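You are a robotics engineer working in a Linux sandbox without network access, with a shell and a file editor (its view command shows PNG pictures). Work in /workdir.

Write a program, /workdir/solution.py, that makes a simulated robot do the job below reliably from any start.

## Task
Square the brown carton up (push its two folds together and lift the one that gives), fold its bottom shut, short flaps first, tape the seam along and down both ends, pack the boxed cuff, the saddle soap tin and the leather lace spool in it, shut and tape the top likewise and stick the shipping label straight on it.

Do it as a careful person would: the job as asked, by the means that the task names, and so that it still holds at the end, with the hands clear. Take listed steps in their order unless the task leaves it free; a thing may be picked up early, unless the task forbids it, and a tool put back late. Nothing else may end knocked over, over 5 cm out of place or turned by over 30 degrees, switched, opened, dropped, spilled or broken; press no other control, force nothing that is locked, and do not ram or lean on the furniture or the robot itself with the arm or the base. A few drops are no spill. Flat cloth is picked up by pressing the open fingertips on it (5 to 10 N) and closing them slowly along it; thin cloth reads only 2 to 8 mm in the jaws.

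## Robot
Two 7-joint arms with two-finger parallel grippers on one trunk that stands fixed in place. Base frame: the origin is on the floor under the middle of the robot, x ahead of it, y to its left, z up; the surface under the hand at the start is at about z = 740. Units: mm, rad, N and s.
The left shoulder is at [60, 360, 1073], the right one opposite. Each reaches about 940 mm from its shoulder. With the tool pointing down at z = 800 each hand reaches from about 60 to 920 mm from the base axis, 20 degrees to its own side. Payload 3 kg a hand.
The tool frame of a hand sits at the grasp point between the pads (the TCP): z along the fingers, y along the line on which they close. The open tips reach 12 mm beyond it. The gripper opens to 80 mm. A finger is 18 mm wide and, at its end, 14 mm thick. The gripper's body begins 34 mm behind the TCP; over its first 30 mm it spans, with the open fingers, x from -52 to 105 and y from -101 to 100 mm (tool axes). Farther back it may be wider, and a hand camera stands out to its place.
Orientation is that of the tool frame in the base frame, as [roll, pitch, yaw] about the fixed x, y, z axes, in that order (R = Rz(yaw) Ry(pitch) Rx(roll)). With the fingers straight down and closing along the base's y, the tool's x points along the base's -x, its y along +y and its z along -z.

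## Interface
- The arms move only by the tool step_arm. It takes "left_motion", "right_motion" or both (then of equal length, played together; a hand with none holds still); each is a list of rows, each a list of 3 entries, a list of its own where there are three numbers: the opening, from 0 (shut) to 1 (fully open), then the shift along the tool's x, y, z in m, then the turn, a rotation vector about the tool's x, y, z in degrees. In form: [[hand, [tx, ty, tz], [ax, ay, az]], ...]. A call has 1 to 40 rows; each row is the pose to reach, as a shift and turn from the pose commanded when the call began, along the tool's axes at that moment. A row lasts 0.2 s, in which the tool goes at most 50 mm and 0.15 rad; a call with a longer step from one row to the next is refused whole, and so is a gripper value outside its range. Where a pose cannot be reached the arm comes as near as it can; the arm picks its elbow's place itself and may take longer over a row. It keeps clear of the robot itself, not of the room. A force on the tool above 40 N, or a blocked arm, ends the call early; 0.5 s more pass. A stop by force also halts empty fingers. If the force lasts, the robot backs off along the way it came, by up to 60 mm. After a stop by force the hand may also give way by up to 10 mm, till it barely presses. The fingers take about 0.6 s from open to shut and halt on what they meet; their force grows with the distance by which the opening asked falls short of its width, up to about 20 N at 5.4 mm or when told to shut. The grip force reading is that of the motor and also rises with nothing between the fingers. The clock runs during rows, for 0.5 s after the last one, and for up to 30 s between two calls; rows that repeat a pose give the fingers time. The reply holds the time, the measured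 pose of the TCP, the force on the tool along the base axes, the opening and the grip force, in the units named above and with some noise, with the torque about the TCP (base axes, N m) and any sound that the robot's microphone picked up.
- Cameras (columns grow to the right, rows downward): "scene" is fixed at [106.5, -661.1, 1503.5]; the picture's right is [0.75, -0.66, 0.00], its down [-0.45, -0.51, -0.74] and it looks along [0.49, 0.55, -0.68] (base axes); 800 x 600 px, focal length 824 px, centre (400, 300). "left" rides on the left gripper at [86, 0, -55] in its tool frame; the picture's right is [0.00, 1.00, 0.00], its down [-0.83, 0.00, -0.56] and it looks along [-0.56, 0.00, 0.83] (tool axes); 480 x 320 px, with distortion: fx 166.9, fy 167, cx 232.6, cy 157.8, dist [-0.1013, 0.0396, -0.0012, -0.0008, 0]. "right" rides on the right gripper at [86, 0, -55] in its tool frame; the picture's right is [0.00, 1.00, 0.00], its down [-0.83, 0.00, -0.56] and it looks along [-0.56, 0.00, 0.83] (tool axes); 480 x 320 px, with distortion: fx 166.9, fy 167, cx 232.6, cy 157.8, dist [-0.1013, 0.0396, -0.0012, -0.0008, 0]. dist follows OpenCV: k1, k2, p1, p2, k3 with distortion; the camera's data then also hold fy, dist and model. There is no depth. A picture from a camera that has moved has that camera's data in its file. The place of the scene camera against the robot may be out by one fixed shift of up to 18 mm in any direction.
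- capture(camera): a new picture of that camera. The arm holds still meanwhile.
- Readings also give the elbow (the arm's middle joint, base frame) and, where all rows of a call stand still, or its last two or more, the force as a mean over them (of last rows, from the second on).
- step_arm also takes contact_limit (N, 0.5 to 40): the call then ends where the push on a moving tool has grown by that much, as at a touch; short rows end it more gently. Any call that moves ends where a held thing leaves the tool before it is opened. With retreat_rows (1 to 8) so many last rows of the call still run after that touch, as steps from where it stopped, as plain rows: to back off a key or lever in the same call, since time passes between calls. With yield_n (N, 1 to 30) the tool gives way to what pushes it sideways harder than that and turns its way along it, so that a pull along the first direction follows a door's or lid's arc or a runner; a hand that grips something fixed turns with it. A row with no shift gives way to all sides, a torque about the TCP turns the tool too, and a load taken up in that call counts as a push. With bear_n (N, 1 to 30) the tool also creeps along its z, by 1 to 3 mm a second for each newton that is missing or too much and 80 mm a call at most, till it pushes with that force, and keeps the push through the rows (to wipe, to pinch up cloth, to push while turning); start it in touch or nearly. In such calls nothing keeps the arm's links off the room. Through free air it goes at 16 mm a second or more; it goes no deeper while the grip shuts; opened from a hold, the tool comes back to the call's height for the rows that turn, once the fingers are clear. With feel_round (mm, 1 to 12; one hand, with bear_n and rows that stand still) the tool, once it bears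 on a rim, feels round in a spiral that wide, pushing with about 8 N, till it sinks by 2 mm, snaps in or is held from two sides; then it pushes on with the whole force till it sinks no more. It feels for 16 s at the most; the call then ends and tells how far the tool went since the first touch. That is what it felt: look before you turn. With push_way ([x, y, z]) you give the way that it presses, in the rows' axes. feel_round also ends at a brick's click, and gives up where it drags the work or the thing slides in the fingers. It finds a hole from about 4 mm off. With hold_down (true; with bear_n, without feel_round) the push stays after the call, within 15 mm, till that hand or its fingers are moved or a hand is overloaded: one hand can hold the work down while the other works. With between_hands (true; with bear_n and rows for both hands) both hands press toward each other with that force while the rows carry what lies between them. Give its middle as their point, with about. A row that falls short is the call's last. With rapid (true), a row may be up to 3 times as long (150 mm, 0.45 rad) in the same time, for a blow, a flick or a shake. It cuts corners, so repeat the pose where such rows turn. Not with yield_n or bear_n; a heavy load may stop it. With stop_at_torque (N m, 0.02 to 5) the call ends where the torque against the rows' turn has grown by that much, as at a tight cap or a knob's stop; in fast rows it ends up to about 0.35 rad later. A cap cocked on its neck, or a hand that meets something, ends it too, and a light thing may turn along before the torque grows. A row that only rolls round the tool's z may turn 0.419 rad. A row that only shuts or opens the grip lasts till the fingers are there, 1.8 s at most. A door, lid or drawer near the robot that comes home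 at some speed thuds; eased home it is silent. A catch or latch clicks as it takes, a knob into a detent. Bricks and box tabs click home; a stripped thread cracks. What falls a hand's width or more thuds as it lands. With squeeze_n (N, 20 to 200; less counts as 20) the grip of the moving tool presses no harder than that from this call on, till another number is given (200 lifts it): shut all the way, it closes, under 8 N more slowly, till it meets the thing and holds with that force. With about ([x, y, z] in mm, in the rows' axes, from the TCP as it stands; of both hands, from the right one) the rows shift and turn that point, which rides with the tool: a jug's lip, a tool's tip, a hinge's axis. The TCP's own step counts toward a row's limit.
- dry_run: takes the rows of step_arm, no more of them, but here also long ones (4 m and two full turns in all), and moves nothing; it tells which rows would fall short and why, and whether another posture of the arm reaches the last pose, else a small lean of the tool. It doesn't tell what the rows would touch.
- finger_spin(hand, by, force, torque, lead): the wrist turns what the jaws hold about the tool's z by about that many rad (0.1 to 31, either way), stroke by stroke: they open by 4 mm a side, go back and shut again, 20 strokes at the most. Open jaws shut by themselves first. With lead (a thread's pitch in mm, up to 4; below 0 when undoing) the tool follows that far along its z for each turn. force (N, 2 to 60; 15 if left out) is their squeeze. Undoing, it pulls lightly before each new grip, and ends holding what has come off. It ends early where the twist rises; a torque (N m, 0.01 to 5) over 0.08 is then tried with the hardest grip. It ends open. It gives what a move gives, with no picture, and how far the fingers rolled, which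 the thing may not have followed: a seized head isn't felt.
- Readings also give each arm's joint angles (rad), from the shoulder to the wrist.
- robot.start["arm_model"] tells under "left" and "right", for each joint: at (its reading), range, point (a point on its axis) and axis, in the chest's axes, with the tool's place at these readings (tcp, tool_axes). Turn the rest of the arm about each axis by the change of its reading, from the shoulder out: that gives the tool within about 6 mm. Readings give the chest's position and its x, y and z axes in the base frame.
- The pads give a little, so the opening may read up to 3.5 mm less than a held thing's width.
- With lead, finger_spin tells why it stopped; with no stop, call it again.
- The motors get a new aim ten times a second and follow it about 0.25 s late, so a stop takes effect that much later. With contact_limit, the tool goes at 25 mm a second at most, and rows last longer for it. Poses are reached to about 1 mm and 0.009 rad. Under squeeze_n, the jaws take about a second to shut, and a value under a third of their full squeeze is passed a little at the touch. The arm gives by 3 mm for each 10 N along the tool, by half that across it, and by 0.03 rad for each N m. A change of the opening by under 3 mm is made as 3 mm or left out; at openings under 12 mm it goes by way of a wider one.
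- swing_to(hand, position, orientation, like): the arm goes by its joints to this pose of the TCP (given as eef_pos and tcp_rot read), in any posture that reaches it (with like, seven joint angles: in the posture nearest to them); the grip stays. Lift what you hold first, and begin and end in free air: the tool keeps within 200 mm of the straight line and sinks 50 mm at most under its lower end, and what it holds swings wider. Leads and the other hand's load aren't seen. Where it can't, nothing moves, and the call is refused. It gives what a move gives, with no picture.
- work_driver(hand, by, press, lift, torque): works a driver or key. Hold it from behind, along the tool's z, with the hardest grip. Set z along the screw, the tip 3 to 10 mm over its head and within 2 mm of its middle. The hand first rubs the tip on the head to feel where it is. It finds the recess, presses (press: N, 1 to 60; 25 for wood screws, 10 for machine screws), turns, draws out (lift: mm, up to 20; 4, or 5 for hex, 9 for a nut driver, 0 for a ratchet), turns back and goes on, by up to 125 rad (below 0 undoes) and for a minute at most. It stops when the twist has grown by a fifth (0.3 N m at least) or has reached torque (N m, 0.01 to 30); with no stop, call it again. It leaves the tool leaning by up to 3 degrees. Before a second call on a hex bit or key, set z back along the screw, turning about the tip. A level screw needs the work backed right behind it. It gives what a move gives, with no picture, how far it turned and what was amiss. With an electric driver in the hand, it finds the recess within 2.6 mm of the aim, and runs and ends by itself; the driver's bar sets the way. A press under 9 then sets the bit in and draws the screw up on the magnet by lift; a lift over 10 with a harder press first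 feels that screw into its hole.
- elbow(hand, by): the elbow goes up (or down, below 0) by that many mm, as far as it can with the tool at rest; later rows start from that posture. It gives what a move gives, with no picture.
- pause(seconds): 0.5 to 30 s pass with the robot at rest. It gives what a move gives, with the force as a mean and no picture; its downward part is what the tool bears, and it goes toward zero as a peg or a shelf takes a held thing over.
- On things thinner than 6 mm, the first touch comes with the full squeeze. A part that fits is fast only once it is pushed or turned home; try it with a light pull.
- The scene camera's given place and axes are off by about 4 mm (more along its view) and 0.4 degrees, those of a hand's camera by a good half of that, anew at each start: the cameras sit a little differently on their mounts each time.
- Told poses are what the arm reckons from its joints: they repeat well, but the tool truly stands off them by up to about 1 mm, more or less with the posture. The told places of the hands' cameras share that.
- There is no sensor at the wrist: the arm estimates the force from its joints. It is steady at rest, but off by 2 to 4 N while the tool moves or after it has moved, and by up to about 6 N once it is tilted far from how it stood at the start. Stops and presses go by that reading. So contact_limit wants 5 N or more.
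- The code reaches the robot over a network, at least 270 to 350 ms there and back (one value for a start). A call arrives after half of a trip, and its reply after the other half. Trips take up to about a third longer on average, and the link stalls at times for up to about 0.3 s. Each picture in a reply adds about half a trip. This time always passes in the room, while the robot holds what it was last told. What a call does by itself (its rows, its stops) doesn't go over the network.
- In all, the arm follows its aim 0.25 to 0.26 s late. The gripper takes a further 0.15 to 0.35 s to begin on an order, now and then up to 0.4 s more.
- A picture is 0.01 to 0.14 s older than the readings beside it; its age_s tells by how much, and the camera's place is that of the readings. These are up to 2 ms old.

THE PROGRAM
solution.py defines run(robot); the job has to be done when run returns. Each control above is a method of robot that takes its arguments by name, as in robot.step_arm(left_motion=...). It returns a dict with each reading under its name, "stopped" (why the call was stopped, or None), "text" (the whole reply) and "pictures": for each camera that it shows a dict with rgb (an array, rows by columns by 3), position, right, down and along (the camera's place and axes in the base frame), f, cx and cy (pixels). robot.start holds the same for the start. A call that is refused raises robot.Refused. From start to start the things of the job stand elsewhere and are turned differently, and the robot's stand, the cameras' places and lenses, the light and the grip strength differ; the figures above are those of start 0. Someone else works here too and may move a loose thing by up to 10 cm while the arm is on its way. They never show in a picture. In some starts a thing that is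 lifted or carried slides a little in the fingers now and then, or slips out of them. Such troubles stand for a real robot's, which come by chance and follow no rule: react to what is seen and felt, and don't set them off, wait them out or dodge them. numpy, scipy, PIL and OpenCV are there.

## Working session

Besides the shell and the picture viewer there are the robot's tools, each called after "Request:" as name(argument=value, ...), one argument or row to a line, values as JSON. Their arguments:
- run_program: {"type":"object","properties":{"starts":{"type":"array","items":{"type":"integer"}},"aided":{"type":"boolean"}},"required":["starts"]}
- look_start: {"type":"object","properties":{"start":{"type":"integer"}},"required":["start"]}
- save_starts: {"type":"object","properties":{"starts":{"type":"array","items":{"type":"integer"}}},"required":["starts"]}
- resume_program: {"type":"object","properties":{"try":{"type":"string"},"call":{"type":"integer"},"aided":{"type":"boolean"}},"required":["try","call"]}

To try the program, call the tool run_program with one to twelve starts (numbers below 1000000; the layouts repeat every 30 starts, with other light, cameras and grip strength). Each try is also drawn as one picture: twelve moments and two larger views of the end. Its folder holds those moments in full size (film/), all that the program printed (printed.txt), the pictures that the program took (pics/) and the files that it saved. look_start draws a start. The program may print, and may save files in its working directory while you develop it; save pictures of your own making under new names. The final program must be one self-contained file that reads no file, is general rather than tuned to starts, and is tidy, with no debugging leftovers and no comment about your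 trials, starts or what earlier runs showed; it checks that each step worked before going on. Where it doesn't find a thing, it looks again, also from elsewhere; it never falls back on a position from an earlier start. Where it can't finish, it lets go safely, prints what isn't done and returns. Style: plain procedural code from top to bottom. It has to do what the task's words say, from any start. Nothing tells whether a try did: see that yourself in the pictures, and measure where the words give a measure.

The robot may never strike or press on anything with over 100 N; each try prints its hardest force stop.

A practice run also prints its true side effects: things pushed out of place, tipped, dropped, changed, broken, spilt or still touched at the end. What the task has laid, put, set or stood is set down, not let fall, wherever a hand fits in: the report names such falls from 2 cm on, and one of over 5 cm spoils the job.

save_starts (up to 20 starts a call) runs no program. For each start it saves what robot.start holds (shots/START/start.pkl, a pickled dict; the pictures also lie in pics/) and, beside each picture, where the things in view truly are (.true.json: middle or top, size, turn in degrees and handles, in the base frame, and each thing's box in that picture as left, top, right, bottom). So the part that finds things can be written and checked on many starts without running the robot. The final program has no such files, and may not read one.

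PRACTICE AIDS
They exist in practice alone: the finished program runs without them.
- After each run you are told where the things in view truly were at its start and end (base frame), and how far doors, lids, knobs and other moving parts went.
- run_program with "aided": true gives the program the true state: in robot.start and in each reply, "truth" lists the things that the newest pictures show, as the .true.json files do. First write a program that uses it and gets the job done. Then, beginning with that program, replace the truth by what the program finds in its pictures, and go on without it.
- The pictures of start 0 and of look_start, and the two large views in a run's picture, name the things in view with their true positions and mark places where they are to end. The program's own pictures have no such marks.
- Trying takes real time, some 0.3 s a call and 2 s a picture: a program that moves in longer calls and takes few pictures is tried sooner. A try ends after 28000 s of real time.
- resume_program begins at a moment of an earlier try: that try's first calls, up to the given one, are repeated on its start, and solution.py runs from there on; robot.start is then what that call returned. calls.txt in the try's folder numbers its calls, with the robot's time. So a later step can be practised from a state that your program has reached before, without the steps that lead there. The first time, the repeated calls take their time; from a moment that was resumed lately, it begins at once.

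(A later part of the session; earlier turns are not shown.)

Request:
run_program(
  starts=[319,320,321,322,323,324,325,326,327,328],
)

```text
start 319: the program ran to its end; ended at 1458 s after 642 calls; force stops 0; side effects: none; picture: runs/119_start319/film.png
truly, at the start (base frame, mm): brown carton middle [456.0, 58.0, 742.0], turned -90.0 degrees; boxed cuff middle [283.0, 268.0, 758.0], turned 1.0 degrees; brown carton inside top [411.0, 58.0, 818.0], turned -90.0 degrees; saddle soap tin middle [267.0, 171.0, 753.0], turned 80.0 degrees; leather lace spool middle [379.0, 319.0, 758.0], turned -48.0 degrees; shipping label middle [499.0, -390.0, 815.0], turned -71.0 degrees; carton leaflet middle [715.0, -77.0, 873.0], turned -90.0 degrees; card bundle middle [740.0, 375.0, 761.0], turned -90.0 degrees; brown carton back top flap middle [544.0, -92.0, 751.0], turned to 0.0 degrees (shut 90.0, open 0.0); label feeder middle [524.0, -381.0, 777.0], turned -71.0 degrees; brown carton back wall middle [455.0, -92.0, 751.0], turned to 178.0 degrees (shut 90.0, open 0.0); brown carton left top flap middle [541.0, 88.0, 748.0], turned to 0.0 degrees (shut 90.0, open 0.0); brown carton left wall middle [456.0, 88.0, 748.0], turned to 2.0 degrees (shut 90.0, open 0.0); brown carton front top flap middle [545.0, 58.0, 742.0], turned to 0.0 degrees (shut 90.0, open 0.0); brown carton back bottom flap middle [367.0, -92.0, 751.0], turned to 0.0 degrees (shut 90.0, open 0.0); brown carton left bottom flap middle [371.0, 88.0, 748.0], turned to 0.0 degrees (shut 90.0, open 0.0)
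truly, at the end (base frame, mm): brown carton middle [432.0, -4.0, 792.0], turned 180.0 degrees; shipping label middle [433.0, 38.0, 845.0], turned -91.0 degrees; red tape gun middle [343.0, -357.0, 769.0], turned 85.0 degrees; label feeder middle [524.0, -381.0, 777.0], turned -71.0 degrees; brown carton back top flap middle [426.0, 112.0, 843.0], turned to 90.2 degrees (shut 90.0, open 0.0); brown carton back wall middle [426.0, 150.0, 792.0], turned to 92.5 degrees (shut 90.0, open 0.0); brown carton right top flap middle [361.0, 75.0, 837.0], turned to 93.8 degrees (shut 90.0, open 0.0); brown carton left top flap middle [498.0, 72.0, 839.0], turned to 90.0 degrees (shut 90.0, open 0.0); brown carton front top flap middle [433.0, 34.0, 843.0], turned to 90.3 degrees (shut 90.0, open 0.0); brown carton right wall middle [323.0, 73.0, 792.0], turned to 87.5 degrees (shut 90.0, open 0.0)
truly, parts that move: brown carton back top flap turns from 90 (shut) to 0 (open) degrees: 0 at the start, -67.6 to 90.4 on the way, 90.2 at the end; brown carton back wall turns from 90 (shut) to 0 (open) degrees: 178 at the start, 45 to 178 on the way, 92.5 at the end; brown carton left top flap turns from 90 (shut) to 0 (open) degrees: 0 at the start, -0.6 to 147.9 on the way, 90 at the end; brown carton left wall turns from 90 (shut) to 0 (open) degrees: 2 at the start, 2 to 135 on the way, 87.5 at the end; brown carton front top flap turns from 90 (shut) to 0 (open) degrees: 0 at the start, -66.3 to 90.4 on the way, 90.3 at the end; brown carton back bottom flap turns from 90 (shut) to 0 (open) degrees: 0 at the start, 0 to 90.4 on the way, 90 at the end; brown carton left bottom flap turns from 90 (shut) to 0 (open) degrees: 0 at the start, 0 to 151.6 on the way, 89.7 at the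 end; brown carton front bottom flap turns from 90 (shut) to 0 (open) degrees: 0 at the start, 0 to 90.4 on the way, 90 at the end
The carton is packed, taped and labelled.

start 320: the program ran to its end; ended at 1488 s after 663 calls; force stops 1, the hardest at 40 N; side effects: none; picture: runs/119_start320/film.png
truly, at the start (base frame, mm): brown carton middle [421.0, 139.0, 742.0], turned -91.0 degrees; boxed cuff middle [341.0, 428.0, 758.0], turned 31.0 degrees; brown carton inside top [377.0, 140.0, 818.0], turned -91.0 degrees; saddle soap tin middle [400.0, 315.0, 753.0], turned 53.0 degrees; leather lace spool middle [571.0, 292.0, 758.0], turned 176.0 degrees; shipping label middle [547.0, -240.0, 815.0], turned -86.0 degrees; brown carton back top flap middle [507.0, -12.0, 751.0], turned to 0.0 degrees (shut 90.0, open 0.0); carton leaflet middle [791.0, 25.0, 873.0], turned -93.0 degrees; brown carton back wall middle [418.0, -11.0, 751.0], turned to 178.0 degrees (shut 90.0, open 0.0); brown carton front top flap middle [510.0, 138.0, 742.0], turned to 0.0 degrees (shut 90.0, open 0.0); brown carton left top flap middle [507.0, 168.0, 748.0], turned to 0.0 degrees (shut 90.0, open 0.0); label feeder middle [573.0, -238.0, 777.0], turned -86.0 degrees; brown carton left wall middle [422.0, 169.0, 748.0], turned to 2.0 degrees (shut 90.0, open 0.0); brown carton back bottom flap middle [330.0, -9.0, 751.0], turned to 0.0 degrees (shut 90.0, open 0.0); brown carton front bottom flap middle [332.0, 141.0, 742.0], turned to 0.0 degrees (shut 90.0, open 0.0); brown carton left bottom flap middle [337.0, 171.0, 748.0], turned to 0.0 degrees (shut 90.0, open 0.0)
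truly, at the end (base frame, mm): brown carton middle [492.0, -51.0, 792.0], turned 125.0 degrees; saddle soap tin middle [521.0, -25.0, 793.0], turned -135.0 degrees; shipping label middle [547.0, -240.0, 815.0], turned -86.0 degrees; red tape gun middle [410.0, -381.0, 769.0], turned 91.0 degrees; brown carton right top flap middle [515.0, 53.0, 838.0], turned to 92.3 degrees (shut 90.0, open 0.0); brown carton back top flap middle [589.0, 25.0, 866.0], turned to 53.3 degrees (shut 90.0, open 0.0); brown carton right wall middle [492.0, 84.0, 792.0], turned to 87.5 degrees (shut 90.0, open 0.0); label feeder middle [573.0, -238.0, 777.0], turned -86.0 degrees; brown carton back wall middle [614.0, 43.0, 792.0], turned to 92.5 degrees (shut 90.0, open 0.0); brown carton front top flap middle [513.0, -36.0, 871.0], turned to 42.4 degrees (shut 90.0, open 0.0); card bundle middle [790.0, 475.0, 761.0], turned -90.0 degrees; brown carton left top flap middle [591.0, -61.0, 839.0], turned to 91.0 degrees (shut 90.0, open 0.0); carton leaflet middle [791.0, 25.0, 873.0], turned -93.0 degrees
truly, parts that move: brown carton back top flap turns from 90 (shut) to 0 (open) degrees: 0 at the start, -67.6 to 90.4 on the way, 53.3 at the end; brown carton back wall turns from 90 (shut) to 0 (open) degrees: 178 at the start, 45 to 178 on the way, 92.5 at the end; brown carton front top flap turns from 90 (shut) to 0 (open) degrees: 0 at the start, -66.3 to 90.3 on the way, 42.4 at the end; brown carton left top flap turns from 90 (shut) to 0 (open) degrees: 0 at the start, -1.4 to 150.1 on the way, 91 at the end; brown carton left wall turns from 90 (shut) to 0 (open) degrees: 2 at the start, 2 to 135 on the way, 87.5 at the end; brown carton back bottom flap turns from 90 (shut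) to 0 (open) degrees: 0 at the start, -0.1 to 90.4 on the way, 90 at the end; brown carton front bottom flap turns from 90 (shut) to 0 (open) degrees: 0 at the start, 0 to 90.4 on the way, 90 at the end; brown carton left bottom flap turns from 90 (shut) to 0 (open) degrees: 0 at the start, 0 to 154.7 on the way, 90.7 at the end
Stopped: the carton was not found in the shape it should have. Not done: shut and tape its top; label it; put the tape gun back.

start 321: the program ran to its end; ended at 1417 s after 626 calls; force stops 0; side effects: none; picture: runs/119_start321/film.png
truly, at the start (base frame, mm): boxed cuff middle [391.0, 283.0, 758.0], turned -90.0 degrees; brown carton inside top [514.0, 176.0, 818.0], turned -136.0 degrees; saddle soap tin middle [500.0, 396.0, 753.0], turned 49.0 degrees; leather lace spool middle [600.0, 338.0, 758.0], turned -174.0 degrees; shipping label middle [636.0, -308.0, 815.0], turned -75.0 degrees; carton leaflet middle [838.0, 17.0, 873.0], turned -101.0 degrees; brown carton left top flap middle [626.0, 103.0, 748.0], turned to 0.0 degrees (shut 90.0, open 0.0); brown carton front top flap middle [606.0, 79.0, 742.0], turned to 0.0 degrees (shut 90.0, open 0.0); brown carton back top flap middle [498.0, -24.0, 751.0], turned to 0.0 degrees (shut 90.0, open 0.0); brown carton left wall middle [567.0, 165.0, 748.0], turned to 2.0 degrees (shut 90.0, open 0.0); brown carton back wall middle [437.0, 41.0, 751.0], turned to 178.0 degrees (shut 90.0, open 0.0); brown carton left bottom flap middle [509.0, 226.0, 748.0], turned to 0.0 degrees (shut 90.0, open 0.0); brown carton front bottom flap middle [484.0, 208.0, 742.0], turned to 0.0 degrees (shut 90.0, open 0.0); label feeder middle [662.0, -302.0, 777.0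], turned -75.0 degrees; brown carton back bottom flap middle [375.0, 105.0, 751.0], turned to 0.0 degrees (shut 90.0, open 0.0); card bundle middle [840.0, 475.0, 761.0], turned -90.0 degrees
truly, at the end (base frame, mm): brown carton middle [496.0, 45.0, 792.0], turned -179.0 degrees; shipping label middle [495.0, 85.0, 845.0], turned -90.0 degrees; red tape gun middle [461.0, -373.0, 769.0], turned 74.0 degrees; brown carton back top flap middle [489.0, 160.0, 843.0], turned to 90.2 degrees (shut 90.0, open 0.0); brown carton back wall middle [488.0, 198.0, 792.0], turned to 92.5 degrees (shut 90.0, open 0.0); brown carton right top flap middle [423.0, 122.0, 837.0], turned to 92.5 degrees (shut 90.0, open 0.0); brown carton left top flap middle [561.0, 121.0, 839.0], turned to 90.9 degrees (shut 90.0, open 0.0); brown carton right wall middle [385.0, 120.0, 792.0], turned to 87.5 degrees (shut 90.0, open 0.0); brown carton front top flap middle [496.0, 83.0, 843.0], turned to 90.3 degrees (shut 90.0, open 0.0); label feeder middle [662.0, -302.0, 777.0], turned -75.0 degrees; brown carton left wall middle [599.0, 123.0, 792.0], turned to 87.5 degrees (shut 90.0, open 0.0)
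truly, parts that move: brown carton left top flap turns from 90 (shut) to 0 (open) degrees: 0 at the start, -0.9 to 150 on the way, 90.9 at the end; brown carton front top flap turns from 90 (shut) to 0 (open) degrees: 0 at the start, -67.5 to 90.4 on the way, 90.3 at the end; brown carton back top flap turns from 90 (shut) to 0 (open) degrees: 0 at the start, -67.2 to 90.4 on the way, 90.2 at the end; brown carton left wall turns from 90 (shut) to 0 (open) degrees: 2 at the start, 2 to 135 on the way, 87.5 at the end; brown carton back wall turns from 90 (shut) to 0 (open) degrees: 178 at the start, 45 to 178 on the way, 92.5 at the end; brown carton left bottom flap turns from 90 (shut) to 0 (open) degrees: 0 at the start, 0 to 151.7 on the way, 89.7 at the end; brown carton front bottom flap turns from 90 (shut) to 0 (open) degrees: 0 at the start, 0 to 90.4 on the way, 90 at the end; brown carton back bottom flap turns from 90 (shut) to 0 (open) degrees: 0 at the start, 0 to 90.4 on the way, 90 at the end
The carton is packed, taped and labelled.

start 322: the program ran to its end; ended at 1430 s after 608 calls; force stops 0; side effects: none; picture: runs/119_start322/film.png
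truly, at the start (base frame, mm): brown carton middle [400.0, 95.0, 742.0], turned -90.0 degrees; boxed cuff middle [451.0, 274.0, 758.0], turned 107.0 degrees; brown carton inside top [355.0, 95.0, 818.0], turned -90.0 degrees; saddle soap tin middle [407.0, 420.0, 753.0], turned -47.0 degrees; leather lace spool middle [608.0, 149.0, 758.0], turned -167.0 degrees; shipping label middle [510.0, -365.0, 815.0], turned -90.0 degrees; brown carton back top flap middle [489.0, -55.0, 751.0], turned to 0.0 degrees (shut 90.0, open 0.0); brown carton back wall middle [400.0, -55.0, 751.0], turned to 178.0 degrees (shut 90.0, open 0.0); brown carton left wall middle [400.0, 125.0, 748.0], turned to 2.0 degrees (shut 90.0, open 0.0); brown carton front top flap middle [489.0, 95.0, 742.0], turned to 0.0 degrees (shut 90.0, open 0.0); brown carton left top flap middle [485.0, 125.0, 748.0], turned to 0.0 degrees (shut 90.0, open 0.0); brown carton back bottom flap middle [311.0, -55.0, 751.0], turned to 0.0 degrees (shut 90.0, open 0.0); brown carton left bottom flap middle [315.0, 125.0, 748.0], turned to 0.0 degrees (shut 90.0, open 0.0); carton leaflet middle [769.0, -15.0, 873.0], turned -90.0 degrees; brown carton front bottom flap middle [311.0, 95.0, 742.0], turned to 0.0 degrees (shut 90.0, open 0.0); label feeder middle [536.0, -365.0, 777.0], turned -90.0 degrees
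truly, at the end (base frame, mm): brown carton middle [473.0, -7.0, 792.0], turned 180.0 degrees; shipping label middle [474.0, 38.0, 845.0], turned -90.0 degrees; red tape gun middle [345.0, -380.0, 769.0], turned 89.0 degrees; label feeder middle [536.0, -365.0, 777.0], turned -90.0 degrees; brown carton back top flap middle [467.0, 108.0, 843.0], turned to 90.2 degrees (shut 90.0, open 0.0); brown carton back wall middle [467.0, 147.0, 792.0], turned to 92.5 degrees (shut 90.0, open 0.0); brown carton right top flap middle [401.0, 71.0, 837.0], turned to 93.1 degrees (shut 90.0, open 0.0); brown carton left top flap middle [539.0, 68.0, 838.0], turned to 91.3 degrees (shut 90.0, open 0.0); brown carton right wall middle [363.0, 70.0, 792.0], turned to 87.5 degrees (shut 90.0, open 0.0); brown carton front top flap middle [473.0, 31.0, 843.0], turned to 90.3 degrees (shut 90.0, open 0.0)
truly, parts that move: brown carton back top flap turns from 90 (shut) to 0 (open) degrees: 0 at the start, -67.4 to 90.4 on the way, 90.2 at the end; brown carton back wall turns from 90 (shut) to 0 (open) degrees: 178 at the start, 45 to 178 on the way, 92.5 at the end; brown carton left wall turns from 90 (shut) to 0 (open) degrees: 2 at the start, 2 to 135 on the way, 87.5 at the end; brown carton front top flap turns from 90 (shut) to 0 (open) degrees: 0 at the start, -66.3 to 90.4 on the way, 90.3 at the end; brown carton left top flap turns from 90 (shut) to 0 (open) degrees: 0 at the start, -1.5 to 150.6 on the way, 91.3 at the end; brown carton back bottom flap turns from 90 (shut) to 0 (open) degrees: 0 at the start, -0.5 to 90.4 on the way, 90 at the end; brown carton left bottom flap turns from 90 (shut) to 0 (open) degrees: 0 at the start, 0 to 152.7 on the way, 89.7 at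 the end; brown carton front bottom flap turns from 90 (shut) to 0 (open) degrees: 0 at the start, 0 to 90.4 on the way, 90 at the end
The carton is packed, taped and labelled.

start 323: the program ran to its end; ended at 1462 s after 635 calls; force stops 0; side effects: none; picture: runs/119_start323/film.png
truly, at the start (base frame, mm): brown carton middle [442.0, 138.0, 742.0], turned -85.0 degrees; boxed cuff middle [390.0, 311.0, 758.0], turned 36.0 degrees; brown carton inside top [397.0, 134.0, 818.0], turned -85.0 degrees; saddle soap tin middle [502.0, 407.0, 753.0], turned -148.0 degrees; leather lace spool middle [630.0, 117.0, 758.0], turned -30.0 degrees; shipping label middle [572.0, -224.0, 815.0], turned -108.0 degrees; brown carton back wall middle [454.0, -12.0, 751.0], turned to 178.0 degrees (shut 90.0, open 0.0); brown carton right wall middle [457.0, -42.0, 744.0], turned to 2.0 degrees (shut 90.0, open 0.0); brown carton back top flap middle [543.0, -5.0, 751.0], turned to 0.0 degrees (shut 90.0, open 0.0); brown carton right top flap middle [541.0, -35.0, 744.0], turned to -0.0 degrees (shut 90.0, open 0.0); brown carton back bottom flap middle [366.0, -19.0, 751.0], turned to 0.0 degrees (shut 90.0, open 0.0); brown carton right bottom flap middle [372.0, -49.0, 744.0], turned to -0.0 degrees (shut 90.0, open 0.0); brown carton left wall middle [439.0, 168.0, 748.0], turned to 2.0 degrees (shut 90.0, open 0.0); brown carton left bottom flap middle [355.0, 161.0, 748.0], turned to 0.0 degrees (shut 90.0, open 0.0); brown carton left top flap middle [524.0, 175.0, 748.0], turned to 0.0 degrees (shut 90.0, open 0.0); label feeder middle [597.0, -232.0, 777.0], turned -108.0 degrees
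truly, at the end (base frame, mm): brown carton middle [499.0, 120.0, 792.0], turned -179.0 degrees; shipping label middle [494.0, 163.0, 845.0], turned -89.0 degrees; brown carton back top flap middle [491.0, 235.0, 843.0], turned to 90.2 degrees (shut 90.0, open 0.0); brown carton right top flap middle [426.0, 197.0, 839.0], turned to 90.9 degrees (shut 90.0, open 0.0); brown carton back wall middle [491.0, 273.0, 792.0], turned to 92.5 degrees (shut 90.0, open 0.0); brown carton front top flap middle [499.0, 158.0, 843.0], turned to 90.3 degrees (shut 90.0, open 0.0); red tape gun middle [351.0, -284.0, 769.0], turned 87.0 degrees; brown carton left top flap middle [564.0, 196.0, 839.0], turned to 90.0 degrees (shut 90.0, open 0.0); brown carton right wall middle [388.0, 195.0, 792.0], turned to 87.5 degrees (shut 90.0, open 0.0); label feeder middle [597.0, -232.0, 777.0], turned -108.0 degrees; brown carton left wall middle [602.0, 198.0, 792.0], turned to 87.5 degrees (shut 90.0, open 0.0)
truly, parts that move: brown carton back wall turns from 90 (shut) to 0 (open) degrees: 178 at the start, 45 to 178 on the way, 92.5 at the end; brown carton right wall turns from 90 (shut) to 0 (open) degrees: 2 at the start, 2 to 135 on the way, 87.5 at the end; brown carton back top flap turns from 90 (shut) to 0 (open) degrees: 0 at the start, -68 to 90.3 on the way, 90.2 at the end; brown carton right top flap turns from 90 (shut) to 0 (open) degrees: -0 at the start, -0 to 149.9 on the way, 90.9 at the end; brown carton back bottom flap turns from 90 (shut) to 0 (open) degrees: 0 at the start, 0 to 90.4 on the way, 90 at the end; brown carton right bottom flap turns from 90 (shut) to 0 (open) degrees: -0 at the start, -0 to 152.5 on the way, 89.7 at the end; brown carton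 left wall turns from 90 (shut) to 0 (open) degrees: 2 at the start, 2 to 135 on the way, 87.5 at the end; brown carton left bottom flap turns from 90 (shut) to 0 (open) degrees: 0 at the start, 0 to 154 on the way, 90.4 at the end
The carton is packed, taped and labelled.

start 324: the program ran to its end; ended at 1382 s after 604 calls; force stops 0; side effects: none; picture: runs/119_start324/film.png
truly, at the start (base frame, mm): brown carton middle [379.0, 151.0, 742.0], turned -94.0 degrees; boxed cuff middle [379.0, 401.0, 758.0], turned 140.0 degrees; brown carton inside top [334.0, 154.0, 818.0], turned -94.0 degrees; saddle soap tin middle [271.0, 411.0, 753.0], turned 38.0 degrees; leather lace spool middle [602.0, 151.0, 758.0], turned 126.0 degrees; shipping label middle [510.0, -365.0, 815.0], turned -90.0 degrees; brown carton back top flap middle [458.0, -4.0, 751.0], turned to 0.0 degrees (shut 90.0, open 0.0); brown carton back wall middle [369.0, 2.0, 751.0], turned to 178.0 degrees (shut 90.0, open 0.0); brown carton front top flap middle [468.0, 145.0, 742.0], turned to 0.0 degrees (shut 90.0, open 0.0); brown carton left top flap middle [466.0, 176.0, 748.0], turned to 0.0 degrees (shut 90.0, open 0.0); brown carton left wall middle [381.0, 181.0, 748.0], turned to 2.0 degrees (shut 90.0, open 0.0); brown carton back bottom flap middle [280.0, 8.0, 751.0], turned to 0.0 degrees (shut 90.0, open 0.0); carton leaflet middle [769.0, -15.0, 873.0], turned -90.0 degrees; brown carton front bottom flap middle [290.0, 157.0, 742.0], turned to 0.0 degrees (shut 90.0, open 0.0); brown carton left bottom flap middle [296.0, 187.0, 748.0], turned to 0.0 degrees (shut 90.0, open 0.0); card bundle middle [740.0, 425.0, 761.0], turned -90.0 degrees
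truly, at the end (base frame, mm): brown carton middle [475.0, 3.0, 792.0], turned 180.0 degrees; shipping label middle [473.0, 47.0, 845.0], turned -91.0 degrees; red tape gun middle [342.0, -374.0, 769.0], turned 89.0 degrees; label feeder middle [536.0, -365.0, 777.0], turned -90.0 degrees; brown carton back top flap middle [469.0, 119.0, 843.0], turned to 90.3 degrees (shut 90.0, open 0.0); brown carton back wall middle [470.0, 157.0, 792.0], turned to 92.5 degrees (shut 90.0, open 0.0); brown carton right top flap middle [403.0, 82.0, 836.0], turned to 94.8 degrees (shut 90.0, open 0.0); brown carton left top flap middle [541.0, 78.0, 839.0], turned to 90.0 degrees (shut 90.0, open 0.0); brown carton right wall middle [365.0, 81.0, 792.0], turned to 87.5 degrees (shut 90.0, open 0.0); brown carton front top flap middle [475.0, 41.0, 843.0], turned to 90.3 degrees (shut 90.0, open 0.0)
truly, parts that move: brown carton back top flap turns from 90 (shut) to 0 (open) degrees: 0 at the start, -67.4 to 90.4 on the way, 90.3 at the end; brown carton back wall turns from 90 (shut) to 0 (open) degrees: 178 at the start, 45 to 178 on the way, 92.5 at the end; brown carton front top flap turns from 90 (shut) to 0 (open) degrees: 0 at the start, -66.2 to 90.4 on the way, 90.3 at the end; brown carton left top flap turns from 90 (shut) to 0 (open) degrees: 0 at the start, 0 to 147.9 on the way, 90 at the end; brown carton left wall turns from 90 (shut) to 0 (open) degrees: 2 at the start, 2 to 135 on the way, 87.5 at the end; brown carton back bottom flap turns from 90 (shut) to 0 (open) degrees: 0 at the start, -0.3 to 90.4 on the way, 90 at the end; brown carton front bottom flap turns from 90 (shut) to 0 (open) degrees: 0 at the start, 0 to 90.4 on the way, 90 at the end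; brown carton left bottom flap turns from 90 (shut) to 0 (open) degrees: 0 at the start, 0 to 154.2 on the way, 90.4 at the end
The carton is packed, taped and labelled.

start 325: the program ran to its end; ended at 1403 s after 619 calls; force stops 0; side effects: none; picture: runs/119_start325/film.png
truly, at the start (base frame, mm): brown carton middle [400.0, 45.0, 742.0], turned -90.0 degrees; boxed cuff middle [346.0, 348.0, 758.0], turned 39.0 degrees; brown carton inside top [355.0, 45.0, 818.0], turned -90.0 degrees; saddle soap tin middle [521.0, 188.0, 753.0], turned 113.0 degrees; leather lace spool middle [426.0, 239.0, 758.0], turned 138.0 degrees; shipping label middle [510.0, -415.0, 815.0], turned -90.0 degrees; carton leaflet middle [769.0, -65.0, 873.0], turned -90.0 degrees; brown carton left top flap middle [485.0, 75.0, 748.0], turned to 0.0 degrees (shut 90.0, open 0.0); brown carton left wall middle [400.0, 75.0, 748.0], turned to 2.0 degrees (shut 90.0, open 0.0); brown carton back top flap middle [489.0, -105.0, 751.0], turned to 0.0 degrees (shut 90.0, open 0.0); brown carton right top flap middle [485.0, -135.0, 744.0], turned to -0.0 degrees (shut 90.0, open 0.0); card bundle middle [740.0, 375.0, 761.0], turned -90.0 degrees; brown carton front top flap middle [489.0, 45.0, 742.0], turned to 0.0 degrees (shut 90.0, open 0.0); brown carton left bottom flap middle [315.0, 75.0, 748.0], turned to 0.0 degrees (shut 90.0, open 0.0); label feeder middle [536.0, -415.0, 777.0], turned -90.0 degrees; brown carton front bottom flap middle [311.0, 45.0, 742.0], turned to 0.0 degrees (shut 90.0, open 0.0)
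truly, at the end (base frame, mm): brown carton middle [475.0, -10.0, 792.0], turned 180.0 degrees; shipping label middle [476.0, 32.0, 845.0], turned -90.0 degrees; red tape gun middle [335.0, -434.0, 769.0], turned 84.0 degrees; label feeder middle [536.0, -415.0, 777.0], turned -90.0 degrees; brown carton back top flap middle [469.0, 105.0, 843.0], turned to 90.2 degrees (shut 90.0, open 0.0); brown carton back wall middle [469.0, 143.0, 792.0], turned to 92.5 degrees (shut 90.0, open 0.0); brown carton right top flap middle [404.0, 68.0, 837.0], turned to 93.4 degrees (shut 90.0, open 0.0); brown carton left top flap middle [541.0, 65.0, 839.0], turned to 90.9 degrees (shut 90.0, open 0.0); brown carton right wall middle [365.0, 67.0, 792.0], turned to 87.5 degrees (shut 90.0, open 0.0); brown carton front top flap middle [475.0, 28.0, 843.0], turned to 90.3 degrees (shut 90.0, open 0.0)
truly, parts that move: brown carton left top flap turns from 90 (shut) to 0 (open) degrees: 0 at the start, -0.6 to 149.9 on the way, 90.9 at the end; brown carton left wall turns from 90 (shut) to 0 (open) degrees: 2 at the start, 2 to 135 on the way, 87.5 at the end; brown carton back top flap turns from 90 (shut) to 0 (open) degrees: 0 at the start, -67.1 to 90.4 on the way, 90.2 at the end; brown carton right top flap turns from 90 (shut) to 0 (open) degrees: -0 at the start, -0 to 154 on the way, 93.4 at the end; brown carton front top flap turns from 90 (shut) to 0 (open) degrees: 0 at the start, -66.8 to 90.4 on the way, 90.3 at the end; brown carton left bottom flap turns from 90 (shut) to 0 (open) degrees: 0 at the start, 0 to 152.7 on the way, 89.7 at the end; brown carton front bottom flap turns from 90 (shut) to 0 (open) degrees: 0 at the start, 0 to 90.4 on the way, 90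 at the end; brown carton back wall turns from 90 (shut) to 0 (open) degrees: 178 at the start, 45 to 178 on the way, 92.5 at the end
The carton is packed, taped and labelled.

start 326: the program ran to its end; ended at 1603 s after 705 calls; force stops 0; side effects: none; picture: runs/119_start326/film.png
truly, at the start (base frame, mm): brown carton middle [500.0, 95.0, 742.0], turned -90.0 degrees; boxed cuff middle [588.0, 428.0, 758.0], turned -116.0 degrees; brown carton inside top [455.0, 95.0, 818.0], turned -90.0 degrees; saddle soap tin middle [660.0, 239.0, 753.0], turned -30.0 degrees; leather lace spool middle [465.0, 386.0, 758.0], turned 152.0 degrees; shipping label middle [610.0, -365.0, 815.0], turned -90.0 degrees; brown carton back bottom flap middle [411.0, -55.0, 751.0], turned to 0.0 degrees (shut 90.0, open 0.0); brown carton right bottom flap middle [415.0, -85.0, 744.0], turned to -0.0 degrees (shut 90.0, open 0.0); brown carton back wall middle [500.0, -55.0, 751.0], turned to 178.0 degrees (shut 90.0, open 0.0); brown carton right wall middle [500.0, -85.0, 744.0], turned to 2.0 degrees (shut 90.0, open 0.0); brown carton front bottom flap middle [411.0, 95.0, 742.0], turned to 0.0 degrees (shut 90.0, open 0.0); brown carton left bottom flap middle [415.0, 125.0, 748.0], turned to 0.0 degrees (shut 90.0, open 0.0); brown carton back top flap middle [589.0, -55.0, 751.0], turned to 0.0 degrees (shut 90.0, open 0.0); brown carton left wall middle [500.0, 125.0, 748.0], turned to 2.0 degrees (shut 90.0, open 0.0); brown carton right top flap middle [585.0, -85.0, 744.0], turned to -0.0 degrees (shut 90.0, open 0.0); brown carton front top flap middle [589.0, 95.0, 742.0], turned to 0.0 degrees (shut 90.0, open 0.0)
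truly, at the end (base frame, mm): brown carton middle [491.0, -2.0, 792.0], turned 179.0 degrees; shipping label middle [490.0, 41.0, 845.0], turned -92.0 degrees; red tape gun middle [437.0, -378.0, 769.0], turned 86.0 degrees; brown carton back top flap middle [487.0, 113.0, 843.0], turned to 90.2 degrees (shut 90.0, open 0.0); brown carton back wall middle [488.0, 151.0, 792.0], turned to 92.5 degrees (shut 90.0, open 0.0); brown carton right top flap middle [421.0, 77.0, 838.0], turned to 91.9 degrees (shut 90.0, open 0.0); label feeder middle [636.0, -365.0, 777.0], turned -90.0 degrees; brown carton right wall middle [383.0, 76.0, 792.0], turned to 87.5 degrees (shut 90.0, open 0.0); brown carton left top flap middle [558.0, 72.0, 839.0], turned to 90.9 degrees (shut 90.0, open 0.0); brown carton front top flap middle [492.0, 36.0, 843.0], turned to 90.3 degrees (shut 90.0, open 0.0)
truly, parts that move: brown carton back bottom flap turns from 90 (shut) to 0 (open) degrees: 0 at the start, -0.3 to 90.4 on the way, 90 at the end; brown carton right bottom flap turns from 90 (shut) to 0 (open) degrees: -0 at the start, -0 to 152.1 on the way, 89.7 at the end; brown carton back wall turns from 90 (shut) to 0 (open) degrees: 178 at the start, 45 to 178 on the way, 92.5 at the end; brown carton right wall turns from 90 (shut) to 0 (open) degrees: 2 at the start, 2 to 135 on the way, 87.5 at the end; brown carton front bottom flap turns from 90 (shut) to 0 (open) degrees: 0 at the start, 0 to 90.4 on the way, 90 at the end; brown carton left bottom flap turns from 90 (shut) to 0 (open) degrees: 0 at the start, 0 to 151.5 on the way, 89.7 at the end; brown carton back top flap turns from 90 (shut) to 0 (open) degrees: 0 at the start, -66.7 to 90.4 on the way, 90.2 at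 the end; brown carton left wall turns from 90 (shut) to 0 (open) degrees: 2 at the start, 2 to 135 on the way, 87.5 at the end
The carton is packed, taped and labelled.

start 327: the program ran to its end; ended at 1571 s after 693 calls; force stops 0; side effects: none; picture: runs/119_start327/film.png
truly, at the start (base frame, mm): brown carton middle [400.0, 45.0, 742.0], turned -90.0 degrees; boxed cuff middle [412.0, 352.0, 758.0], turned 87.0 degrees; brown carton inside top [355.0, 45.0, 818.0], turned -90.0 degrees; saddle soap tin middle [568.0, 170.0, 753.0], turned 15.0 degrees; leather lace spool middle [342.0, 216.0, 758.0], turned -81.0 degrees; shipping label middle [510.0, -415.0, 815.0], turned -90.0 degrees; carton leaflet middle [769.0, -65.0, 873.0], turned -90.0 degrees; brown carton back top flap middle [489.0, -105.0, 751.0], turned to 0.0 degrees (shut 90.0, open 0.0); brown carton right top flap middle [485.0, -135.0, 744.0], turned to -0.0 degrees (shut 90.0, open 0.0); brown carton front top flap middle [489.0, 45.0, 742.0], turned to 0.0 degrees (shut 90.0, open 0.0); brown carton left top flap middle [485.0, 75.0, 748.0], turned to 0.0 degrees (shut 90.0, open 0.0); card bundle middle [740.0, 375.0, 761.0], turned -90.0 degrees; brown carton back wall middle [400.0, -105.0, 751.0], turned to 178.0 degrees (shut 90.0, open 0.0); brown carton right wall middle [400.0, -135.0, 744.0], turned to 2.0 degrees (shut 90.0, open 0.0); brown carton left wall middle [400.0, 75.0, 748.0], turned to 2.0 degrees (shut 90.0, open 0.0); label feeder middle [536.0, -415.0, 777.0], turned -90.0 degrees
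truly, at the end (base frame, mm): brown carton middle [472.0, -3.0, 792.0], turned -180.0 degrees; shipping label middle [469.0, 40.0, 845.0], turned -90.0 degrees; red tape gun middle [336.0, -432.0, 769.0], turned 87.0 degrees; label feeder middle [536.0, -415.0, 777.0], turned -90.0 degrees; brown carton back top flap middle [465.0, 112.0, 843.0], turned to 90.2 degrees (shut 90.0, open 0.0); brown carton back wall middle [465.0, 150.0, 792.0], turned to 92.5 degrees (shut 90.0, open 0.0); brown carton right top flap middle [400.0, 75.0, 837.0], turned to 92.6 degrees (shut 90.0, open 0.0); brown carton left top flap middle [537.0, 72.0, 839.0], turned to 90.8 degrees (shut 90.0, open 0.0); brown carton right wall middle [361.0, 73.0, 792.0], turned to 87.5 degrees (shut 90.0, open 0.0); brown carton front top flap middle [472.0, 35.0, 843.0], turned to 90.3 degrees (shut 90.0, open 0.0)
truly, parts that move: brown carton back top flap turns from 90 (shut) to 0 (open) degrees: 0 at the start, -67.9 to 90.4 on the way, 90.2 at the end; brown carton right top flap turns from 90 (shut) to 0 (open) degrees: -0 at the start, -0 to 152.6 on the way, 92.6 at the end; brown carton front top flap turns from 90 (shut) to 0 (open) degrees: 0 at the start, -67.2 to 90.4 on the way, 90.3 at the end; brown carton left top flap turns from 90 (shut) to 0 (open) degrees: 0 at the start, -0.8 to 149.8 on the way, 90.8 at the end; brown carton back wall turns from 90 (shut) to 0 (open) degrees: 178 at the start, 45 to 178 on the way, 92.5 at the end; brown carton right wall turns from 90 (shut) to 0 (open) degrees: 2 at the start, 2 to 135 on the way, 87.5 at the end; brown carton left wall turns from 90 (shut) to 0 (open) degrees: 2 at the start, 2 to 135 on the way, 87.5 at the end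; brown carton back bottom flap turns from 90 (shut) to 0 (open) degrees: 0 at the start, 0 to 90.4 on the way, 90 at the end
The carton is packed, taped and labelled.

start 328: the program ran to its end; ended at 1458 s after 630 calls; force stops 0; side effects: none; picture: runs/119_start328/film.png
truly, at the start (base frame, mm): brown carton middle [450.0, 45.0, 742.0], turned -90.0 degrees; boxed cuff middle [475.0, 363.0, 758.0], turned -153.0 degrees; brown carton inside top [405.0, 45.0, 818.0], turned -90.0 degrees; saddle soap tin middle [659.0, 119.0, 753.0], turned 36.0 degrees; leather lace spool middle [358.0, 241.0, 758.0], turned -103.0 degrees; shipping label middle [560.0, -415.0, 815.0], turned -90.0 degrees; brown carton back top flap middle [539.0, -105.0, 751.0], turned to 0.0 degrees (shut 90.0, open 0.0); brown carton back wall middle [450.0, -105.0, 751.0], turned to 178.0 degrees (shut 90.0, open 0.0); brown carton front top flap middle [539.0, 45.0, 742.0], turned to 0.0 degrees (shut 90.0, open 0.0); brown carton left top flap middle [535.0, 75.0, 748.0], turned to 0.0 degrees (shut 90.0, open 0.0); carton leaflet middle [819.0, -65.0, 873.0], turned -90.0 degrees; brown carton back bottom flap middle [361.0, -105.0, 751.0], turned to 0.0 degrees (shut 90.0, open 0.0); brown carton left wall middle [450.0, 75.0, 748.0], turned to 2.0 degrees (shut 90.0, open 0.0); card bundle middle [790.0, 375.0, 761.0], turned -90.0 degrees; brown carton front bottom flap middle [361.0, 45.0, 742.0], turned to 0.0 degrees (shut 90.0, open 0.0); brown carton left bottom flap middle [365.0, 75.0, 748.0], turned to 0.0 degrees (shut 90.0, open 0.0)
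truly, at the end (base frame, mm): brown carton middle [493.0, -3.0, 792.0], turned -179.0 degrees; shipping label middle [492.0, 38.0, 845.0], turned -90.0 degrees; red tape gun middle [391.0, -425.0, 769.0], turned 89.0 degrees; label feeder middle [586.0, -415.0, 777.0], turned -90.0 degrees; brown carton back top flap middle [486.0, 113.0, 843.0], turned to 90.2 degrees (shut 90.0, open 0.0); brown carton back wall middle [486.0, 151.0, 792.0], turned to 92.5 degrees (shut 90.0, open 0.0); brown carton right top flap middle [421.0, 75.0, 837.0], turned to 92.9 degrees (shut 90.0, open 0.0); brown carton left top flap middle [558.0, 73.0, 838.0], turned to 92.0 degrees (shut 90.0, open 0.0); brown carton right wall middle [383.0, 73.0, 792.0], turned to 87.5 degrees (shut 90.0, open 0.0); brown carton front top flap middle [493.0, 36.0, 843.0], turned to 90.3 degrees (shut 90.0, open 0.0)
truly, parts that move: brown carton back top flap turns from 90 (shut) to 0 (open) degrees: 0 at the start, -67.8 to 90.4 on the way, 90.2 at the end; brown carton back wall turns from 90 (shut) to 0 (open) degrees: 178 at the start, 45 to 178 on the way, 92.5 at the end; brown carton front top flap turns from 90 (shut) to 0 (open) degrees: 0 at the start, -68 to 90.4 on the way, 90.3 at the end; brown carton left top flap turns from 90 (shut) to 0 (open) degrees: 0 at the start, -1 to 151.7 on the way, 92 at the end; brown carton back bottom flap turns from 90 (shut) to 0 (open) degrees: 0 at the start, -0.2 to 90.4 on the way, 90 at the end; brown carton left wall turns from 90 (shut) to 0 (open) degrees: 2 at the start, 2 to 135 on the way, 87.5 at the end; brown carton front bottom flap turns from 90 (shut) to 0 (open) degrees: 0 at the start, 0 to 90.4 on the way, 90 at the end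; brown carton left bottom flap turns from 90 (shut) to 0 (open) degrees: 0 at the start, 0 to 151.5 on the way, 89.7 at the end
The carton is packed, taped and labelled.
```

```bash
cd /workdir; ls; cmp solution.py final.py && echo same; ls runs | tail -15; ls runs/119_start319; ls runs/119_start319/pics | tail -5; cat mont.py
```

```text
__pycache__
build.py
dev.py
drv.py
final.py
kin.py
last.sh
lib.py
mont.py
pics
runs
shots
solution.py
src
start0
summ.py
tmp
viz.py
same
116_start256
116_start257
116_start258
117_start258
118_start258
119_start319
119_start320
119_start321
119_start322
119_start323
119_start324
119_start325
119_start326
119_start327
119_start328
calls.txt
film
film.png
pics
printed.txt
solution.py
690_right.png
698_right.json
698_right.png
701_left.json
701_left.png
import sys,cv2,numpy as np,glob,os
if os.path.exists("/workdir/tmp/a.png"): os.remove("/workdir/tmp/a.png")
# mont.py cols scale files...
cols=int(sys.argv[1]); sc=float(sys.argv[2]); fs=sys.argv[3:]
ims=[]
for f in fs:
    crop=None
    if ':' in f: f,c=f.split(':'); crop=[int(x) for x in c.split(',')]
    im=cv2.imread(f)
    if crop: im=im[crop[1]:crop[3],crop[0]:crop[2]]
    if ims: s=min(W/im.shape[1],H/im.shape[0])
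    else: s=sc; W=int(im.shape[1]*s); H=int(im.shape[0]*s)
    im=cv2.resize(im,(min(W,int(im.shape[1]*s)),min(H,int(im.shape[0]*s))),interpolation=cv2.INTER_CUBIC if s>1 else cv2.INTER_AREA)
    t=np.zeros((H,W,3),np.uint8); t[:im.shape[0],:im.shape[1]]=im
    cv2.putText(t,f.split('/')[-1][:-4],(4,14),0,.5,(0,255,0),1); ims.append(t)
while len(ims)%cols: ims.append(np.zeros_like(ims[0]))
cv2.imwrite('/workdir/tmp/a.png',np.vstack([np.hstack(ims[i:i+cols]) for i in range(0,len(ims),cols)]))
```

```bash
cd /workdir; cat src/1_base.py
```

```text
"""Square, fold, tape, pack, shut and label a carton with two arms. Lengths in mm, angles in degrees."""
import collections
import contextlib
import itertools

import cv2
import numpy as np
from scipy.optimize import least_squares, minimize
from scipy.spatial.transform import Rotation
from scipy.stats import theilslopes

X, Y, Z = np.eye(3)
HANDS = ("left", "right")
SIDE = {"left": Y, "right": -Y}
BASE = {hand: 60 * X + 360 * SIDE[hand] for hand in HANDS}
TABLE = 740.0
FREE = TABLE + 340          # height at which a hand passes over everything on the table

# The carton: half length and half width between the middles of its walls, and so on.
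HALF_LONG, HALF_WIDE, WALL, FLAP, CARD = 106.7, 76.7, 101.0, 76.0, 3.5
FLAT_LONG, FLAT_WIDE, FLAT_TOP = 360.0, 254.0, TABLE + 11
MID_ON_FLAPS = TABLE + 126  # height of the walls' middle while it stands on open flaps
MID_ON_BOTTOM = TABLE + 53  # the same while it stands on its shut bottom

robot = None
now = {}                    # the newest readings
aim = {}                    # for each hand the place, orientation and opening last commanded
heard = []                  # the sounds picked up so far


class Unfinished(Exception):
    """A step did not work and the job cannot go on."""


# ---------------------------------------------------------------- geometry

def vec(*numbers):
    return np.array(numbers, float)


def unit(v):
    return np.asarray(v, float) / np.linalg.norm(v)


def sin(degrees):
    return np.sin(np.radians(degrees))


def cos(degrees):
    return np.cos(np.radians(degrees))


def rot(axis, degrees):
    return Rotation.from_rotvec(unit(axis) * np.radians(degrees)).as_matrix()


def heading(degrees):
    return vec(cos(degrees), sin(degrees), 0)


def yaw_of(direction):
    return np.degrees(np.arctan2(direction[1], direction[0]))


def wrap(degrees, period=360):
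    return (degrees + period / 2) % period - period / 2


def level(point, height):
    return vec(point[0], point[1], height)


def apart(a, b):
    """Distance as seen from above."""
    return np.hypot(a[0] - b[0], a[1] - b[1])


def tool(fingers, camera):
    """Orientation with the fingers pointing one way and the camera standing out toward another."""
    z = unit(fingers)
    x = unit(camera - z * (camera @ z))
    return np.column_stack([x, np.cross(z, x), z])


DOWN = tool(-Z, -X)


# ---------------------------------------------------------------- arm postures

def forward(hand, q):
    """Tool pose at these joint angles, with a point and the direction of each joint's axis."""
    model = now["arm_model"][hand]
    R, shift, points, axes = np.eye(3), np.array(now["chest position"], float), [], []
    for angle, rest, point, axis in zip(q, model["at"], np.array(model["point"]), np.array(model["axis"])):
        points.append(R @ point + shift)
        axes.append(R @ axis)
        step = cv2.Rodrigues(axis * (angle - rest))[0]
        shift, R = shift + R @ (point - step @ point), R @ step
    return R @ model["tcp"] + shift, R @ np.array(model["tool_axes"]).T, np.array(points), np.array(axes)


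def solve_arm(hand, p, R, seed):
    """Joint angles near the seed that reach a pose with the elbow up and off the limits, and their cost."""
    low, high = np.array(now["arm_model"][hand]["range"]).T

    def cramp(q):
        return np.maximum(q - high + 0.4, 0) - np.maximum(low + 0.4 - q, 0)

    def residual(q):
        p0, R0 = forward(hand, q)[:2]
        return np.r_[(p0 - p) / 15, 20 * cv2.Rodrigues(R0 @ R.T)[0].ravel(), 2 * cramp(q), 0.6 * q[2]]

    def slope(q):
        p0, _, points, axes = forward(hand, q)
        return np.vstack([np.cross(axes, p0 - points).T / 15, 20 * axes.T,
                          np.diag(2.0 * (cramp(q) != 0)), 0.6 * np.eye(7)[2]])

    fit = least_squares(residual, np.clip(seed, low + 0.01, high - 0.01), slope, (low, high), max_nfev=40, ftol=1e-3)
    return fit.x, fit.cost


def posture(hand, poses):
    """The joint angles for the first of these poses from which the arm follows all of them most easily."""
    best = (np.inf, None)
    for q5, q7 in itertools.product((0, -1.7, 1.7), (-2.6, -0.8, 1.0)):
        first, worst = solve_arm(hand, *poses[0], vec(0, 0.2, 0, 2.1, q5, 0.8, q7))
        q = first
        for p, R in poses[1:]:
            if worst < best[0]:
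                before = q
                q, cost = solve_arm(hand, p, R, q)
                worst = max(worst, cost + max(0, np.abs(q - before).max() - 1.8))
        worst += 0.01 * abs(first[4]) + 0.6 * max(0, abs(first[4]) - 1.9)
        if worst < best[0]:
            best = (worst, first)
    return best


# ---------------------------------------------------------------- moving

def place(hand):
    return np.array(now[hand + "_eef_pos"], float)


def facing(hand):
    return Rotation.from_euler("xyz", now[hand + "_tcp_rot"]).as_matrix()


def force(hand):
    return np.array(now[hand + "_wrist_force"], float)


def gap(hand):
    return now[hand + "_finger_gap"]


def give(hand):
    """How far the hand stands above the place commanded. That tells how hard it bears on something."""
    return place(hand)[2] - aim[hand][0][2]


def take_in(reply):
    now.update(reply)
    heard.extend(line for line in reply["text"].splitlines() if "heard" in line)
    return reply


def stay(hand):
    """Take the pose where the hand stands as the one commanded."""
    aim[hand] = (place(hand), facing(hand), aim[hand][2])


def begin(the_robot):
    global robot
    robot = the_robot
    now.update(robot.start)
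    for hand in HANDS:
        aim[hand] = (place(hand), facing(hand), min(1.0, gap(hand) / 80))


def rows_through(ways, step, turn):
    """Cut each hand's waypoints (place, orientation, opening; None keeps one) into rows that run together."""
    last = {hand: aim[hand] for hand in ways}
    rows = {hand: [] for hand in ways}
    for i in range(max(map(len, ways.values()))):
        goal, spin, count = {}, {}, 1
        for hand, points in ways.items():
            point = points[min(i, len(points) - 1)]
            point = point if isinstance(point, tuple) else (point,)
            goal[hand] = tuple(old if new is None else new for new, old in itertools.zip_longest(point, last[hand]))
            spin[hand] = Rotation.from_matrix(last[hand][1].T @ goal[hand][1]).as_rotvec()
            need = max(np.linalg.norm(goal[hand][0] - last[hand][0]) / step, np.linalg.norm(spin[hand]) / turn)
            count = max(count, int(np.ceil(need - 1e-6)))
        for hand in ways:
            (p0, R0, _), (p1, _, opening) = last[hand], goal[hand]
            for share in np.arange(1, count + 1) / count:
                rows[hand].append((p0 + share * (p1 - p0), R0 @ cv2.Rodrigues(share * spin[hand])[0], opening))
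        last = goal
    return rows


def move(ways, step=40, turn=0.13, rest=0, **options):
    """Move one or both hands through waypoints. Tells whether they got there without being stopped."""
    rows = rows_through(ways, step, turn)
    rows = {hand: rows[hand] + rows[hand][-1:] * rest for hand in rows}
    for first in range(0, len(rows[next(iter(rows))]), 40):
        motions = {}
        for hand in rows:
            p0, R0, _ = aim[hand]
            motions[hand + "_motion"] = [
                [float(opening), (R0.T @ (p - p0) / 1000).tolist(),
                 Rotation.from_matrix(R0.T @ R).as_rotvec(degrees=True).tolist()]
                for p, R, opening in rows[hand][first:first + 40]]
        reply = take_in(robot.step_arm(**motions, **options))
        for hand in rows:
            aim[hand] = rows[hand][first:first + 40][-1]
        fell_short = "out of reach" in reply["text"] and any(
            np.linalg.norm(place(hand) - aim[hand][0]) > 12 for hand in rows)
        if reply["stopped"] or fell_short:
            if "left the tool" in str(reply["stopped"]):
                wait(1)  # the jaws take a moment to shut on nothing
            for hand in rows:
                stay(hand)
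            return False
    return True


def go(hand, *points, **options):
    return move({hand: points}, **options)


def together(pairs, **options):
    """Move both hands through waypoints given as (left, right) pairs."""
    return move(dict(zip(HANDS, zip(*pairs))), **options)


def grip(hand, opening):
    go(hand, (None, None, opening), rest=6)


def touch(hand, goal, push=6):
    """Move slowly toward the goal. Tells whether the hand met something on the way."""
    return not go(hand, goal, step=2.5, contact_limit=push)


def wait(seconds):
    take_in(robot.pause(seconds=seconds))


def need(condition, complaint):
    if not condition:
        raise Unfinished(complaint)


def rise(hand, height=FREE):
    stay(hand)
    if place(hand)[2] < height - 5:
        go(hand, level(place(hand), height))


def swing(hand, p, R, then=()):
    """Go through free air to a pose, in a posture that also suits the poses that follow."""
    q = posture(hand, [(p, R), *then])[1]
    try:
        take_in(robot.swing_to(hand=hand, position=p.tolist(), like=q.tolist(),
                               orientation=Rotation.from_matrix(R).as_euler("xyz").tolist()))
    except robot.Refused:
        pass
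    stay(hand)
    if np.linalg.norm(place(hand) - p) > 3 or np.trace(facing(hand).T @ R) < 2.999:
        need(go(hand, (p, R)), f"the {hand} hand could not get to {p.round()}")


def hover(hand, poses, opening=None, height=FREE):
    """Bring the hand over the first of these poses, ready to go through them."""
    rise(hand, height)
    p, R = poses[0][:2]
    swing(hand, level(p, max(height, p[2])), R, [pose[:2] for pose in poses])
    if opening is not None and opening != aim[hand][2]:
        go(hand, (None, None, opening), rest=2)


def hover_both(ways, opening, height=FREE):
    """Hover with both hands, each over the first of its poses. The hand that is more in the other's way goes first."""
    for i in sorted((0, 1), key=lambda i: apart(place(HANDS[i]), ways[1 - i][0][0])):
        hover(HANDS[i], ways[i], opening, height)


def park(hand, aside=380):
    rise(hand)
    swing(hand, vec(400, 0, FREE + 20) + aside * SIDE[hand], DOWN)
```

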